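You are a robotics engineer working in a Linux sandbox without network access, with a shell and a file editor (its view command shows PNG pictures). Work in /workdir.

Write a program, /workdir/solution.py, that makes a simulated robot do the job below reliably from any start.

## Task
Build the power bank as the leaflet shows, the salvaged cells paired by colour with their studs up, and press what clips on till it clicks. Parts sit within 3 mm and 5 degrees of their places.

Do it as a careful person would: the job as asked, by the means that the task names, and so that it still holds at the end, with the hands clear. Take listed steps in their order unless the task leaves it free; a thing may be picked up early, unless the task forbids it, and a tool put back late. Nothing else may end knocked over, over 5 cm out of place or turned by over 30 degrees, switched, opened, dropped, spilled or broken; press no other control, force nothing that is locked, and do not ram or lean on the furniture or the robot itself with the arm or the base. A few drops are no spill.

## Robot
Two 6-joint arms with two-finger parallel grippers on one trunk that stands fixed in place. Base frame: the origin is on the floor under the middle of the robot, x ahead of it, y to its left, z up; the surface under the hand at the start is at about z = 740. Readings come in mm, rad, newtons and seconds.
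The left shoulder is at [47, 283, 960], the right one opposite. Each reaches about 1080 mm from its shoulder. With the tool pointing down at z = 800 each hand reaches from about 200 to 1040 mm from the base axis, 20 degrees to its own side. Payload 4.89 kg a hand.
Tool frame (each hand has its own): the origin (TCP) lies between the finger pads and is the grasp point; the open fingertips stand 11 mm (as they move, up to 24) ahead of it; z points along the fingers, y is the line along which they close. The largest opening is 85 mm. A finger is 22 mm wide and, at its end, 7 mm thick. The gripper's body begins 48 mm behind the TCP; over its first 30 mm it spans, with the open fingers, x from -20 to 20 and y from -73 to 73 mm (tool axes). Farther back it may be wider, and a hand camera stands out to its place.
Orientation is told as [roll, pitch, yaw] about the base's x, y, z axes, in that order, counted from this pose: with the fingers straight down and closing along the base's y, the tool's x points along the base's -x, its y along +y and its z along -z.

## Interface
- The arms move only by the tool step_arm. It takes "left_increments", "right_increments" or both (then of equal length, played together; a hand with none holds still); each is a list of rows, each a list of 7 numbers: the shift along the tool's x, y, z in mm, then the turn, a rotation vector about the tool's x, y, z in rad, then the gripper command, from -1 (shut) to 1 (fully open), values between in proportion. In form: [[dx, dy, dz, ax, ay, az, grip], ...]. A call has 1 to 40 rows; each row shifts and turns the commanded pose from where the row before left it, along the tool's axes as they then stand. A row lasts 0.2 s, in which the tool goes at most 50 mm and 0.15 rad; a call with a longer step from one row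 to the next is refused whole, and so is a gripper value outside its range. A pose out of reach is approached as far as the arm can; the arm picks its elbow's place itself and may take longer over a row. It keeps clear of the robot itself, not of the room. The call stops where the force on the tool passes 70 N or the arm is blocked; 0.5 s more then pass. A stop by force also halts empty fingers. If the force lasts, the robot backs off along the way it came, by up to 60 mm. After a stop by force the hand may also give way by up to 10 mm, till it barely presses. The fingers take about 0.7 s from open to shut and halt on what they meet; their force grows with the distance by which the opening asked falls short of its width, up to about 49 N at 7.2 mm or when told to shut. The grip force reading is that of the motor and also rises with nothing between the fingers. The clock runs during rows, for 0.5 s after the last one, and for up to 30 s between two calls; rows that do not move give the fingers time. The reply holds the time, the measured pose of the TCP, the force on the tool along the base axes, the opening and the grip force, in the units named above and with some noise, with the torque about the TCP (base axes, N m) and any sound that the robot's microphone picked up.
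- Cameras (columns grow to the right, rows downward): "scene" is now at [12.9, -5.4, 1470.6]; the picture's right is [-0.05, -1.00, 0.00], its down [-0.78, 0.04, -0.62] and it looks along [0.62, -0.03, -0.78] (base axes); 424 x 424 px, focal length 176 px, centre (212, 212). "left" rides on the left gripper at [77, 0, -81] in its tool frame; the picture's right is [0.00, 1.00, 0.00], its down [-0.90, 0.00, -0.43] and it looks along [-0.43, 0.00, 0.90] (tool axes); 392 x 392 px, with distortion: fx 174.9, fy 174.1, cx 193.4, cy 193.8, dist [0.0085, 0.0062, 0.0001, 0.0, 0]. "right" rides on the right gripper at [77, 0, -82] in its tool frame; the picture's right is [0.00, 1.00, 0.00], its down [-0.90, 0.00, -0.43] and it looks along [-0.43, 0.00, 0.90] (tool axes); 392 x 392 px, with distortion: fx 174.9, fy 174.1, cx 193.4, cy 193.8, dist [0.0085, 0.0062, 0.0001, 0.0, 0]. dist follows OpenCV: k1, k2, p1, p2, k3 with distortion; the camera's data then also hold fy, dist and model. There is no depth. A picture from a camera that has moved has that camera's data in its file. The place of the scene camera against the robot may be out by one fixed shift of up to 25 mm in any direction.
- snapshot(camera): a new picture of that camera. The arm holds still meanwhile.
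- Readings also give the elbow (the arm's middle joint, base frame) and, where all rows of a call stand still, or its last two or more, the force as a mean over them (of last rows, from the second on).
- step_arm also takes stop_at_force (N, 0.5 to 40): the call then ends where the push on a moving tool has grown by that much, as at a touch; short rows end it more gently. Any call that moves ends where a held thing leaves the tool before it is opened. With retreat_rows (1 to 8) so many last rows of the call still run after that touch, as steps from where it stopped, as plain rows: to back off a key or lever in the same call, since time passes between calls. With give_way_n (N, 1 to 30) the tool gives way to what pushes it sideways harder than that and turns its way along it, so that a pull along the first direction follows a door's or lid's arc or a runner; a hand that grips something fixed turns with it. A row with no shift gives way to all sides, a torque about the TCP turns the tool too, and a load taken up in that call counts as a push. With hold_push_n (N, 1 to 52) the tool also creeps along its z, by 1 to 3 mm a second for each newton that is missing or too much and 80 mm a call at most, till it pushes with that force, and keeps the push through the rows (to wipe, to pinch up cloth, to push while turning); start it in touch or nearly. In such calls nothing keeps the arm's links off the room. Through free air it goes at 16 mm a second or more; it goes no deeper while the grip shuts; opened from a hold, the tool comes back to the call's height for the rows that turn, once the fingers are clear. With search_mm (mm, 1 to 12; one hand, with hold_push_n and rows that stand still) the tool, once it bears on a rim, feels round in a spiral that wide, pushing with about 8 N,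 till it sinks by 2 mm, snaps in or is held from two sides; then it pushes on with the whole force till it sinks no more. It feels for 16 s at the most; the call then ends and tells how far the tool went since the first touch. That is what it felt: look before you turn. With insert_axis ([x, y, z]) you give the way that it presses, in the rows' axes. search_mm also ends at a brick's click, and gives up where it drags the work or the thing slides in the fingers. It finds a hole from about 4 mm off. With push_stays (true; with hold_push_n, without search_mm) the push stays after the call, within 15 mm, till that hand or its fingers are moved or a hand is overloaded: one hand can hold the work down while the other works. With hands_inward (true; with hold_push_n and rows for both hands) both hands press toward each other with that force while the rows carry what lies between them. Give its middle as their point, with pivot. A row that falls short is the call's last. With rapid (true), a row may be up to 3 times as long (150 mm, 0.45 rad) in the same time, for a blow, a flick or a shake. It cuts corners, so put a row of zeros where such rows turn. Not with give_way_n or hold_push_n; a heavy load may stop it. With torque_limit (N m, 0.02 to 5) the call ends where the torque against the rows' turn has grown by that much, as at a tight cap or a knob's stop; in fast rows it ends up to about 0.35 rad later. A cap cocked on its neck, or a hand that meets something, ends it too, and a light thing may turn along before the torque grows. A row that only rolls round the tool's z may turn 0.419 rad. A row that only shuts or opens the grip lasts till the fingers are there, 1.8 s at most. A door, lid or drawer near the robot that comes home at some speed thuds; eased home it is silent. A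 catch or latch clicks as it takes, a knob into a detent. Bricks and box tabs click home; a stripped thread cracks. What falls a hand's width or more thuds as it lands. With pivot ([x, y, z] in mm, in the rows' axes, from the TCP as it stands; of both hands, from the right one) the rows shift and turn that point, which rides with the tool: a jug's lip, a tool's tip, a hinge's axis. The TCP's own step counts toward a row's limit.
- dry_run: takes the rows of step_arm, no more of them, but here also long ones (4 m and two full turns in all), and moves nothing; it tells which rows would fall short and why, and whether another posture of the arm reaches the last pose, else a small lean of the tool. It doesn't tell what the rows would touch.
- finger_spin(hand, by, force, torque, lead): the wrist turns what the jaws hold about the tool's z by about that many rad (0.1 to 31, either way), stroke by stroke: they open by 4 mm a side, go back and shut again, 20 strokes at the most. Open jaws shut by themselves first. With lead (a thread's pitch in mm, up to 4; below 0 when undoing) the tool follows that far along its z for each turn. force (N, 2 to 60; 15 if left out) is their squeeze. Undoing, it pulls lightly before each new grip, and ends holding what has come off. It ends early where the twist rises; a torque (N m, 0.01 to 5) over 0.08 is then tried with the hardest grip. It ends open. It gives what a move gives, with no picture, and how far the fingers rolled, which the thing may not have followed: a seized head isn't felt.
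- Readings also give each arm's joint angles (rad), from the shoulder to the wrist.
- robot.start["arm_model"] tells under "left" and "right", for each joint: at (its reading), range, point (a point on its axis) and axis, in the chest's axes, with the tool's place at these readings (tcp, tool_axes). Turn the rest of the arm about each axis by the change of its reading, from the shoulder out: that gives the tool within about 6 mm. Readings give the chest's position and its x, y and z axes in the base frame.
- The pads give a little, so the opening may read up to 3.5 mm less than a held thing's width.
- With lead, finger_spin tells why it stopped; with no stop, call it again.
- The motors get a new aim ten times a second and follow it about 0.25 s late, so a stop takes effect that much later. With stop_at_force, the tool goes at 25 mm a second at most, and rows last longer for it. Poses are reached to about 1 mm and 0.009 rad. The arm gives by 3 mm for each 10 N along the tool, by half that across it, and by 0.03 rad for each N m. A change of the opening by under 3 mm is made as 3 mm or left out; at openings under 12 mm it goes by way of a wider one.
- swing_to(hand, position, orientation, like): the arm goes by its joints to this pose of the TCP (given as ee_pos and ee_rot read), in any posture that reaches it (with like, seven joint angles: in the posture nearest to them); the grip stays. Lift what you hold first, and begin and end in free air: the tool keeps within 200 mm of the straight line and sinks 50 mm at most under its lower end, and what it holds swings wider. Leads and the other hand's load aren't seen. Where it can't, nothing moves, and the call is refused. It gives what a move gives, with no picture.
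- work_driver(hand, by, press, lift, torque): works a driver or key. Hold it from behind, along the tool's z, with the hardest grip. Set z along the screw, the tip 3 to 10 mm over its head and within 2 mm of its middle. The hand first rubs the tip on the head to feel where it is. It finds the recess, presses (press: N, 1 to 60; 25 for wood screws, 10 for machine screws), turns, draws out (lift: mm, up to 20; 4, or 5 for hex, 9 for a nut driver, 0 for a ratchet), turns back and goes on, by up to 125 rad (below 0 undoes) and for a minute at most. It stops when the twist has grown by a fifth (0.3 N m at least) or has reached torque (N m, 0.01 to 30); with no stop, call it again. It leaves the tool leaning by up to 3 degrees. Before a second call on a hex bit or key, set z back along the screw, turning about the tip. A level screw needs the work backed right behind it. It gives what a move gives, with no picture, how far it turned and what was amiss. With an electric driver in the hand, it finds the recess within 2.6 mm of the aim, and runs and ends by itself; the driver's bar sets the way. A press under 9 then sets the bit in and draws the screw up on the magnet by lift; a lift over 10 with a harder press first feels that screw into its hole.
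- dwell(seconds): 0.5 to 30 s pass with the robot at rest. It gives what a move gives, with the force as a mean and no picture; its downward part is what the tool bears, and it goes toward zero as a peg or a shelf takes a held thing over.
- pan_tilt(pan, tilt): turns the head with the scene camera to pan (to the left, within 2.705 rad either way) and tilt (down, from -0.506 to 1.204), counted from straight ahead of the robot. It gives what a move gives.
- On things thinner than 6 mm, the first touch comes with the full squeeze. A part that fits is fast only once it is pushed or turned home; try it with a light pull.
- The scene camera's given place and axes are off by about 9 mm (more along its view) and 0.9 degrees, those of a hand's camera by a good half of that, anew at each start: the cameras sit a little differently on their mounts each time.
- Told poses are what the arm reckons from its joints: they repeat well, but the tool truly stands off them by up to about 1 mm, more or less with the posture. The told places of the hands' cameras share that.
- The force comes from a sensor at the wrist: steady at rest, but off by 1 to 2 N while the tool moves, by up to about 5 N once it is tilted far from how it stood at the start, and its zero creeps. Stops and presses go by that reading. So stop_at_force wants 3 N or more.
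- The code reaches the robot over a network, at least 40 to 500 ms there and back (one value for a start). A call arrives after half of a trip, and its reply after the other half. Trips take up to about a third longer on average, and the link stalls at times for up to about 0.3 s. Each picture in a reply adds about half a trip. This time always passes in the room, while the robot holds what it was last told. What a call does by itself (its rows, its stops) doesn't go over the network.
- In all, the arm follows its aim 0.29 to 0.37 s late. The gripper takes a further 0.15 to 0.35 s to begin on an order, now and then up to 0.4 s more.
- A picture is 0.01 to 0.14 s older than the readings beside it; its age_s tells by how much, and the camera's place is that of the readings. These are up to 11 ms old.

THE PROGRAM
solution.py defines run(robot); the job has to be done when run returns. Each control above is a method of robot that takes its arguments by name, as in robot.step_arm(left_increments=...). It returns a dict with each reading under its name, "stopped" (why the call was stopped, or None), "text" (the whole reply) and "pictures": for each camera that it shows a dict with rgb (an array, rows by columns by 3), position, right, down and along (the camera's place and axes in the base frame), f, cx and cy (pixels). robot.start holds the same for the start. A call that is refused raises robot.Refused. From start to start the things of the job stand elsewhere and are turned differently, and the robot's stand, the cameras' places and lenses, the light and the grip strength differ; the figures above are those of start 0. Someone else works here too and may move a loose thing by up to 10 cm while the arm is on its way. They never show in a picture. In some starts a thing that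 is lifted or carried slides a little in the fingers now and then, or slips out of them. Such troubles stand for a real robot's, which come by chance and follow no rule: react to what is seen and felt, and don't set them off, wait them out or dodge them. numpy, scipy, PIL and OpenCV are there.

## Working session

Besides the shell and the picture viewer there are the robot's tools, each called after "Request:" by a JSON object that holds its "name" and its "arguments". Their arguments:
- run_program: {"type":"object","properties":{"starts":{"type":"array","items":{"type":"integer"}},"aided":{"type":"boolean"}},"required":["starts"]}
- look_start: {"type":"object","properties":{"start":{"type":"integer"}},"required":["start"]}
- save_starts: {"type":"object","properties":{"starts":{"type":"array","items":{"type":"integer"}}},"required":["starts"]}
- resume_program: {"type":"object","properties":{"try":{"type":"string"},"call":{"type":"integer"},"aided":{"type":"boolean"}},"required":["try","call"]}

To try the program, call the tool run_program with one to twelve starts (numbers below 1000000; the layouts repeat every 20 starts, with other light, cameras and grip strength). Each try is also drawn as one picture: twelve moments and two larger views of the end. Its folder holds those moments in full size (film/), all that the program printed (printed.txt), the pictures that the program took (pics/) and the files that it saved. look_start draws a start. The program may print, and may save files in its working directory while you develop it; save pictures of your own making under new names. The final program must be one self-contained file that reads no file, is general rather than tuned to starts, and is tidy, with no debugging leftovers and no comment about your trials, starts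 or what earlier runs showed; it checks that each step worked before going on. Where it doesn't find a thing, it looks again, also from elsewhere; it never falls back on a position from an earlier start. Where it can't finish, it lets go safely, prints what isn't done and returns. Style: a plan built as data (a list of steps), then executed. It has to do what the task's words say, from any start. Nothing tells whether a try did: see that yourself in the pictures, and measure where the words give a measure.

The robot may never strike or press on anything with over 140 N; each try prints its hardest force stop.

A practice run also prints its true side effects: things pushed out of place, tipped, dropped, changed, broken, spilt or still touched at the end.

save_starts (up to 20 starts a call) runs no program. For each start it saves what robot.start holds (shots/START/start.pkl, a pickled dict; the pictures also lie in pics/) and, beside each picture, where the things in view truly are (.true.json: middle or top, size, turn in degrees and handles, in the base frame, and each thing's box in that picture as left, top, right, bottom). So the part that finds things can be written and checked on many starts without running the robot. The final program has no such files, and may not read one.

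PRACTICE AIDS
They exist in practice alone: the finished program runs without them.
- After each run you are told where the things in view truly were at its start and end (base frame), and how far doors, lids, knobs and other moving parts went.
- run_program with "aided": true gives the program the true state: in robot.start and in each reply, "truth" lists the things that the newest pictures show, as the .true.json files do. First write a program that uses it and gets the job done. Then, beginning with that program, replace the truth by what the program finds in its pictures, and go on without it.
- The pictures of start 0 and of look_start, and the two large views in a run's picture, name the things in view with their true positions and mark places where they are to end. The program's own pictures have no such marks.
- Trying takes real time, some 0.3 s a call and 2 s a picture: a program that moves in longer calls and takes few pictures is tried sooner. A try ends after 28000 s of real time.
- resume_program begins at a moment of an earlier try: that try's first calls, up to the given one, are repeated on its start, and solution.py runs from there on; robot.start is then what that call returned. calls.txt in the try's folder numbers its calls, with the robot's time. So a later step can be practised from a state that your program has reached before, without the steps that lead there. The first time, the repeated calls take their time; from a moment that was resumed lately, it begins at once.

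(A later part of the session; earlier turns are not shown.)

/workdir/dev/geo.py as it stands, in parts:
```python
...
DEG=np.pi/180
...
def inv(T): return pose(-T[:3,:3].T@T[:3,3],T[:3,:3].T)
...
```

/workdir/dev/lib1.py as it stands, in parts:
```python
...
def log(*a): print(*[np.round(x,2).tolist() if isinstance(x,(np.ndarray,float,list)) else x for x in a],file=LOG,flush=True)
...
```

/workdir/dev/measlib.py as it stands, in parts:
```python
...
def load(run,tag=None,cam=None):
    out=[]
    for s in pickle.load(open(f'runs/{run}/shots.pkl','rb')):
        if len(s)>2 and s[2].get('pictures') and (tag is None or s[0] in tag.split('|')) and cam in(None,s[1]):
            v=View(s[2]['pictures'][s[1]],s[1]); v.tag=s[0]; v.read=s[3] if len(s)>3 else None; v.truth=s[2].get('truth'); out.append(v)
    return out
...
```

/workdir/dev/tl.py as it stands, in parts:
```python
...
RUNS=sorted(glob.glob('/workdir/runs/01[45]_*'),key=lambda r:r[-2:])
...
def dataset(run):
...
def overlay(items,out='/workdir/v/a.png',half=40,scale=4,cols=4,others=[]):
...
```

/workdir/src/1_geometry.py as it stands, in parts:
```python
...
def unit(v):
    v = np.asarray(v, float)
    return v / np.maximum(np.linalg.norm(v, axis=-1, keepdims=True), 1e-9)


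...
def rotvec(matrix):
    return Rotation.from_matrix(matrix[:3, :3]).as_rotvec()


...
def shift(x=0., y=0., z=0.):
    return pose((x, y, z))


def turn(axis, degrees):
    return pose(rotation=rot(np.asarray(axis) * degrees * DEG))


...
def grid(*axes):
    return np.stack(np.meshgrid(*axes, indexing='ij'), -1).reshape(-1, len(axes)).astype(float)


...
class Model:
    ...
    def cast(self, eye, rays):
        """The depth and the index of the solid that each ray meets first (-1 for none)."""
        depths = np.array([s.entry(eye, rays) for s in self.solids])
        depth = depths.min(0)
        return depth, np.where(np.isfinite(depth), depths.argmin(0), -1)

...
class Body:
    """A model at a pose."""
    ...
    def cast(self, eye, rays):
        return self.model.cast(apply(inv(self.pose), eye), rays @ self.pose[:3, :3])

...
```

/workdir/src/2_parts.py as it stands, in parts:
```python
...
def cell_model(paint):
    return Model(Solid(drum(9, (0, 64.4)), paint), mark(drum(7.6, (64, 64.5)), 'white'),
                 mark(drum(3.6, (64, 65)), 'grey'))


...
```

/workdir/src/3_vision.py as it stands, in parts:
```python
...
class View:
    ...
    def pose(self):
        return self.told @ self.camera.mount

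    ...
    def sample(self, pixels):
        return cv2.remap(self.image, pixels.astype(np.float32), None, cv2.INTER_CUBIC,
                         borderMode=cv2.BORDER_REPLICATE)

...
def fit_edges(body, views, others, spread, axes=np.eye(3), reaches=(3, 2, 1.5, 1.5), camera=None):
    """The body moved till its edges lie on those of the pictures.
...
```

View /workdir/v/a.png

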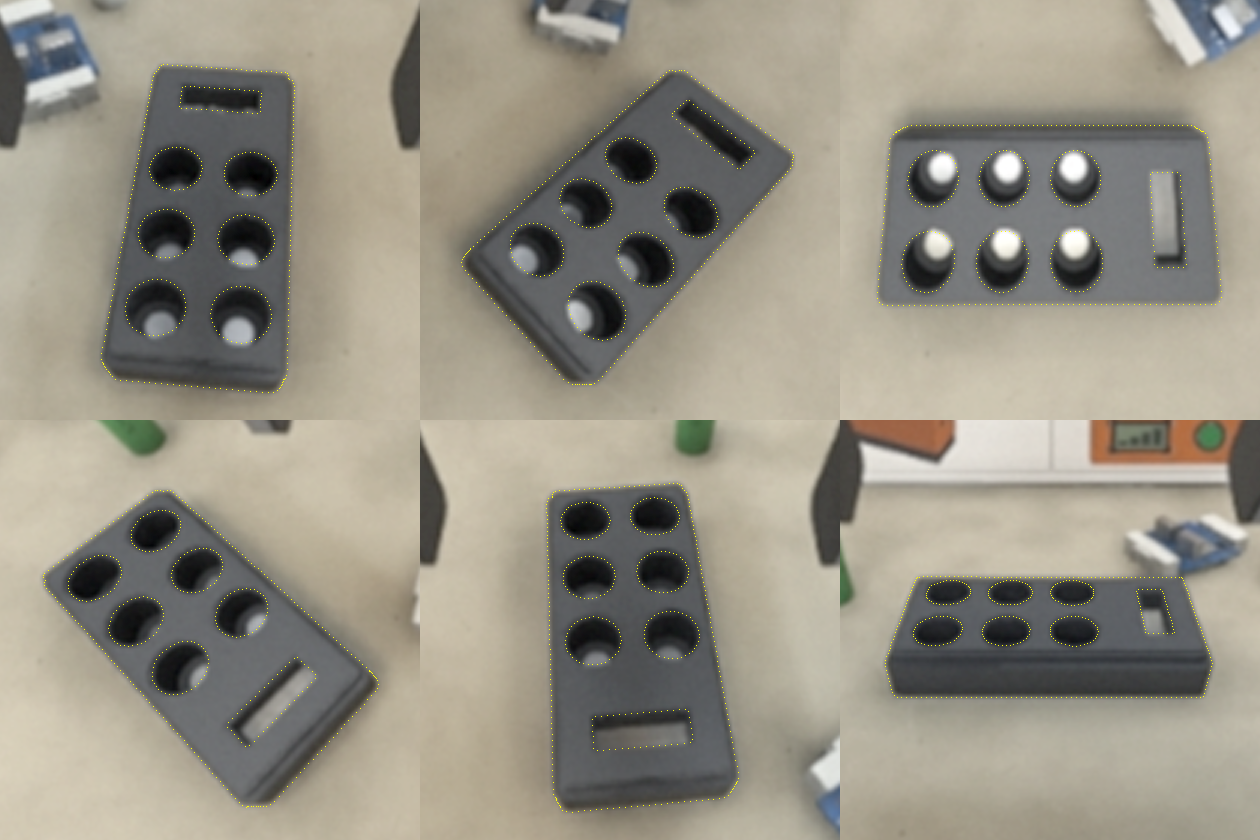

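```bash
cd /workdir && cat >> dev/tl.py <<'E'
MODELS={'plate':PLATE,'power board':BOARD,'fuse':FUSE,'cover':COVER,'display':DISPLAY,'button':BUTTON,'lens':LENS,'handle':HANDLE,'bank base':BASE,**{c+' round':cell_model(c) for c in WELLS}}
def true_body(t):
    k=[k for k in MODELS if k in t['name']]
    if not k: return None
    k=k[0]; m=MODELS[k]; R=turn(Z,t['yaw'])
    if k in('cover','handle'): R=R@turn(X,90)
    if k=='power board': R=R@turn(Y,-90)
    if 'round' in k and t['tilt']>45: R=turn(Z,t['yaw']-90)@turn(Y,90)
    b=Body(m,pose(t['centre'])@R@shift(*-m.centre)); b.kind=k; b.t=t
    b.flat=t['tilt'] in(0,89,90) and t['foot_top_z'][0]>=740
    if b.flat: b.pose=shift(z=(746 if t['foot_top_z'][0]>743 else 740)-b.bottom)@b.pose
    return b
E
cat > dev/t2.py <<'E'
exec(open('/workdir/dev/tl.py').read())
FLAT=[20,20,.02,.01,.01,10]
err={}; px=[]; items=[]
for run in RUNS:
    V,cams,truth=dataset(run); bodies=[b for b in map(true_body,truth) if b]
    for b in bodies:
        if not b.flat: continue
        vs=[v for v in V if v.tag=='close %s %d %d'%(b.t['name'],*b.t['centre'][:2])] or [v for v in V if v.tag=='base']
        others=[o for o in bodies if o is not b]
        f=fit_edges(b,vs,others,[20,20,2,.01,.01,10]) ; d=f.centre-b.centre; dy=rotvec(f.pose@inv(b.pose))[2]/DEG
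        err.setdefault(b.kind,[]).append([*d,dy,int(run[-2:])]); b.pose=f.pose
        if run[-2:] in('21','38'): items.append((vs[0],f,b.kind))
    base=[b for b in bodies if b.kind=='bank base'][0].centre
    for v in V:
        uv=grid(np.arange(4,388,2),np.arange(4,330,2)); xy=(uv-v.middle)/v.focus; r=(xy**2).sum(1,keepdims=True); xy/=1+v.dist[0]*r+v.dist[1]*r*r
        rays=unit(np.c_[xy,np.ones(len(xy))])@v.pose[:3,:3].T; lab=np.full(len(rays),'',dtype='U12')
        dep=np.where(rays[:,2]<-.2,(746-v.eye[2])/rays[:,2],np.inf); P=v.eye+rays*np.minimum(dep,5e3)[:,None]-base
        lab[(abs(P[:,1])<335)&(P[:,0]>-140)&(P[:,0]<165)]='mat'; lab[(P[:,0]<-160)&(P[:,0]>-330)&((P[:,1]>-380)&(P[:,1]<0)|(P[:,1]>330)&(P[:,1]<500))]='table'
        lab[(P[:,0]<-160)&(P[:,0]>-330)&(P[:,1]>70)&(P[:,1]<270)]='cloth'
        for b in bodies+v.hands:
            d,i=b.cast(v.eye,rays); m=d<dep; dep[m]=d[m]
            lab[m]=np.array([s.paint+('.'+b.kind[-2:] if s.paint in('white','black','green','grey','red') else '') if getattr(b,'flat',0) else '' for s in b.model.solids])[i[m]]
        col=v.sample(uv[None])[0]; px.append((run[-2:],v.side,v.tag,lab,col))
for k,e in err.items():
    e=np.array(e); print(k.ljust(12),len(e),'mean',e[:,:4].mean(0),'sd',e[:,:4].std(0),'max',abs(e[:,:4]).max(0))
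allp=np.vstack([np.array(e) for k,e in err.items()])
for s in np.unique(allp[:,4]): e=allp[allp[:,4]==s]; print(s,e[:,:3].mean(0),e[:,:3].std(0))
pickle.dump(px,open('/tmp/px.pkl','wb'))
overlay([i for i in items if i[2] not in('cover','bank base') and 'round' not in i[2] or i[2]=='pink round'],half=42,scale=3,cols=6)
E
python dev/t2.py
```

```text
green round  16 mean [-0.15  0.16  0.35  1.66] sd [0.98 0.46 0.39 6.92] max [ 1.68  0.86  0.89 15.31]
pink round   15 mean [-0.09  0.18  0.3  -2.76] sd [0.98 0.45 0.41 4.46] max [1.58 0.73 1.05 8.37]
blue round   16 mean [-0.12  0.13  0.35 -0.46] sd [0.97 0.46 0.33 7.58] max [ 1.45  0.73  0.93 13.66]
plate        7 mean [-0.4  -0.03  0.85  0.05] sd [1.09 0.47 0.41 0.23] max [1.83 0.86 1.42 0.44]
power board  6 mean [ 0.35 -0.06  0.08 -0.22] sd [1.04 0.55 0.59 0.22] max [2.18 0.85 0.83 0.54]
cover        8 mean [-0.12  0.04  1.07 -0.15] sd [0.87 0.84 0.59 0.34] max [1.5  1.5  1.82 0.58]
display      8 mean [ 0.22  0.19  0.41 -0.08] sd [0.59 0.42 0.52 0.43] max [1.11 0.98 1.27 0.72]
button       8 mean [-0.18  0.15  1.42 -0.1 ] sd [0.93 0.46 0.42 1.08] max [1.59 0.76 2.29 2.29]
handle       8 mean [ 0.35  0.25 -0.22 -0.13] sd [0.49 0.51 0.37 0.12] max [1.21 1.26 0.72 0.33]
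bank base    8 mean [-0.11  0.21  0.64 -0.05] sd [0.82 0.44 0.34 0.08] max [1.33 0.9  1.16 0.17]
lens         6 mean [0.32 0.19 0.06 0.53] sd [0.69 0.38 0.39 3.49] max [1.42 0.92 0.57 6.8 ]
fuse         5 mean [ 0.28  0.05  0.95 -0.27] sd [0.85 0.58 0.36 0.31] max [1.3  0.86 1.32 0.54]
21.0 [-0.44  0.42  0.41] [0.46 0.15 0.48]
22.0 [-0.78  0.6   0.81] [0.47 0.45 0.62]
23.0 [1.29 0.31 0.56] [0.4  0.42 0.61]
27.0 [0.74 0.24 0.51] [0.19 0.22 0.46]
30.0 [-1.17  0.38  0.17] [0.47 0.3  0.41]
33.0 [ 0.88 -0.35 -0.04] [0.26 0.26 0.44]
36.0 [-0.12 -0.68  0.63] [0.44 0.25 0.7 ]
38.0 [-0.61  0.18  0.79] [0.4  0.33 0.4 ]
```

View /workdir/v/a.png

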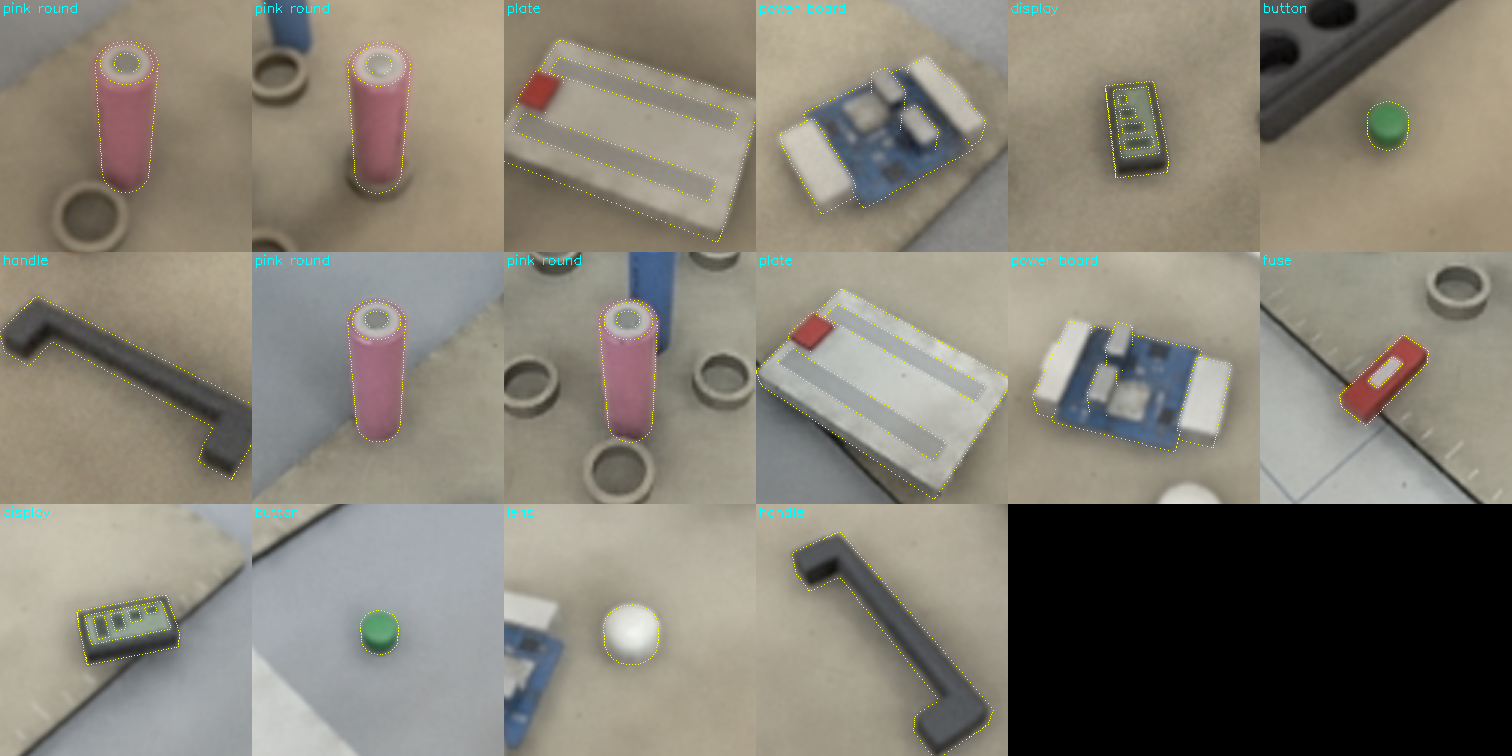

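```bash
cd /workdir && cat > dev/t3.py <<'E'
import pickle,numpy as np,cv2
np.set_printoptions(suppress=True,precision=2,linewidth=200)
px=pickle.load(open('/tmp/px.pkl','rb'))
ref={}
for st,side,tag,lab,col in px:
    if (lab=='mat').sum()>500: ref.setdefault((st,side),[]).append(np.median(col[lab=='mat'],0))
for k,r in ref.items():
    r=np.array(r); l=r.mean(1); c=np.log(r[:,[0,2]]/r[:,1:2]); print(k,np.median(r,0).round(),'lum range',l.min().round(),l.max().round(),'chroma sd',c.std(0)*100)
D={}
for st,side,tag,lab,col in px:
    w=np.median(ref[st,side],0); L=lab.reshape(192,-1)
    for p in np.unique(lab):
        if not p: continue
        m=(L==p).astype(np.uint8); e=cv2.erode(m,np.array([[0,1,0],[1,1,1],[0,1,0]],np.uint8)) if m.sum()>60 and 'survey' not in tag or p in('mat','table','cloth') else m
        c=col[e.ravel()>0]
        if len(c)>400: c=c[np.random.choice(len(c),400)]
        D.setdefault(p,[]).append(np.c_[c/w,np.full(len(c),int(st))])
D={k:np.vstack(v) for k,v in D.items()}; pickle.dump(D,open('/tmp/D.pkl','wb'))
for k in sorted(D):
    c=np.log(D[k][:,:3].clip(0)+.08); f=np.c_[c.mean(1),c[:,0]-c[:,1],c[:,2]-c[:,1]]
    q=np.percentile(f,[10,50,90],axis=0); print(k.ljust(10),str(len(f)).ljust(6),'L',q[:,0],'R-G',q[:,1],'B-G',q[:,2])
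E
python dev/t3.py
```

```text
('21', 'left') [136. 120.  95.] lum range 99.0 139.0 chroma sd [0.46 0.55]
('21', 'right') [140. 127. 102.] lum range 103.0 147.0 chroma sd [1.01 0.66]
('22', 'left') [151. 140. 111.] lum range 118.0 152.0 chroma sd [0.64 0.94]
('22', 'right') [136. 126. 100.] lum range 101.0 133.0 chroma sd [0.78 1.08]
('23', 'left') [191. 174. 145.] lum range 149.0 189.0 chroma sd [0.41 0.64]
('23', 'right') [173. 157. 134.] lum range 136.0 180.0 chroma sd [0.66 1.15]
('27', 'left') [166. 153. 131.] lum range 130.0 166.0 chroma sd [0.53 1.  ]
('27', 'right') [176. 161. 140.] lum range 138.0 184.0 chroma sd [0.88 1.3 ]
('30', 'left') [167. 149. 120.] lum range 128.0 164.0 chroma sd [0.4  0.91]
('30', 'right') [163. 145. 117.] lum range 127.0 159.0 chroma sd [0.38 1.11]
('33', 'left') [129. 123. 109.] lum range 100.0 138.0 chroma sd [0.45 0.53]
('33', 'right') [144. 138. 122.] lum range 113.0 155.0 chroma sd [0.49 0.9 ]
('36', 'left') [159. 147. 119.] lum range 124.0 167.0 chroma sd [0.47 1.  ]
('36', 'right') [172. 159. 132.] lum range 135.0 172.0 chroma sd [0.61 1.22]
('38', 'left') [154. 148. 128.] lum range 125.0 170.0 chroma sd [0.59 0.91]
('38', 'right') [164. 155. 135.] lum range 134.0 180.0 chroma sd [0.83 1.12]
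black.ay   6105   L [-1.44 -0.88 -0.21] R-G [-0.12 -0.02  0.04] B-G [-0.07  0.02  0.1 ]
black.er   3696   L [-1.27 -0.9  -0.52] R-G [0.09 0.37 0.49] B-G [-0.54 -0.28 -0.01]
black.le   24301  L [-1.24 -0.71 -0.44] R-G [-0.08 -0.05  0.01] B-G [0.01 0.13 0.17]
black.se   99966  L [-1.17 -0.65 -0.39] R-G [-0.08 -0.06 -0.02] B-G [0.06 0.15 0.18]
blue       52157  L [-0.75 -0.53 -0.33] R-G [-0.4  -0.33 -0.17] B-G [0.32 0.46 0.53]
circuit    16404  L [-0.76 -0.44 -0.02] R-G [-0.37 -0.21 -0.06] B-G [0.13 0.33 0.45]
cloth      57618  L [0.21 0.39 0.49] R-G [-0.06 -0.05 -0.04] B-G [0.09 0.12 0.13]
green.nd   41343  L [-0.88 -0.67 -0.46] R-G [-0.56 -0.47 -0.28] B-G [-0.4  -0.36 -0.25]
green.on   6742   L [-1.   -0.4  -0.15] R-G [-0.76 -0.57 -0.15] B-G [-0.4  -0.3  -0.12]
grey.nd    7437   L [-0.15  0.2   0.56] R-G [-0.08 -0.06 -0.04] B-G [0.09 0.13 0.17]
grey.rd    4956   L [-0.85 -0.31  0.24] R-G [-0.25 -0.08 -0.04] B-G [0.1  0.17 0.36]
grey.te    8504   L [0.   0.19 0.34] R-G [-0.07 -0.06 -0.05] B-G [0.1  0.12 0.14]
mat        140800 L [-0.15  0.08  0.23] R-G [-0.01  0.    0.02] B-G [-0.03  0.    0.02]
orange     70298  L [-0.95 -0.42  0.  ] R-G [0.4  0.47 0.54] B-G [-0.72 -0.54 -0.36]
pink       38092  L [-0.59 -0.36 -0.16] R-G [0.28 0.4  0.43] B-G [0.13 0.23 0.29]
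pit        49038  L [-2.06 -1.6  -0.09] R-G [-0.08 -0.05  0.  ] B-G [0.05 0.11 0.17]
red.se     6475   L [-1.01 -0.4  -0.17] R-G [0.55 0.74 0.91] B-G [-0.06  0.05  0.1 ]
red.te     2492   L [-0.62 -0.4  -0.04] R-G [0.15 0.64 0.93] B-G [0.02 0.07 0.11]
screen     4658   L [-0.39 -0.06  0.15] R-G [-0.17 -0.15 -0.11] B-G [-0.01  0.02  0.05]
table      71431  L [-0.17  0.09  0.25] R-G [-0.08 -0.07 -0.05] B-G [0.13 0.15 0.17]
white.nd   14791  L [0.12 0.36 0.52] R-G [-0.15 -0.06 -0.01] B-G [0.06 0.12 0.19]
white.ns   6885   L [-0.29  0.31  0.53] R-G [-0.07 -0.04 -0.  ] B-G [0.01 0.09 0.13]
white.rd   12593  L [-0.37  0.32  0.51] R-G [-0.07 -0.05 -0.01] B-G [0.04 0.11 0.13]
white.se   1544   L [0.06 0.31 0.45] R-G [-0.04  0.05  0.27] B-G [0.1  0.12 0.13]
white.te   27433  L [-0.22  0.28  0.46] R-G [-0.06 -0.05 -0.02] B-G [0.05 0.1  0.12]
```

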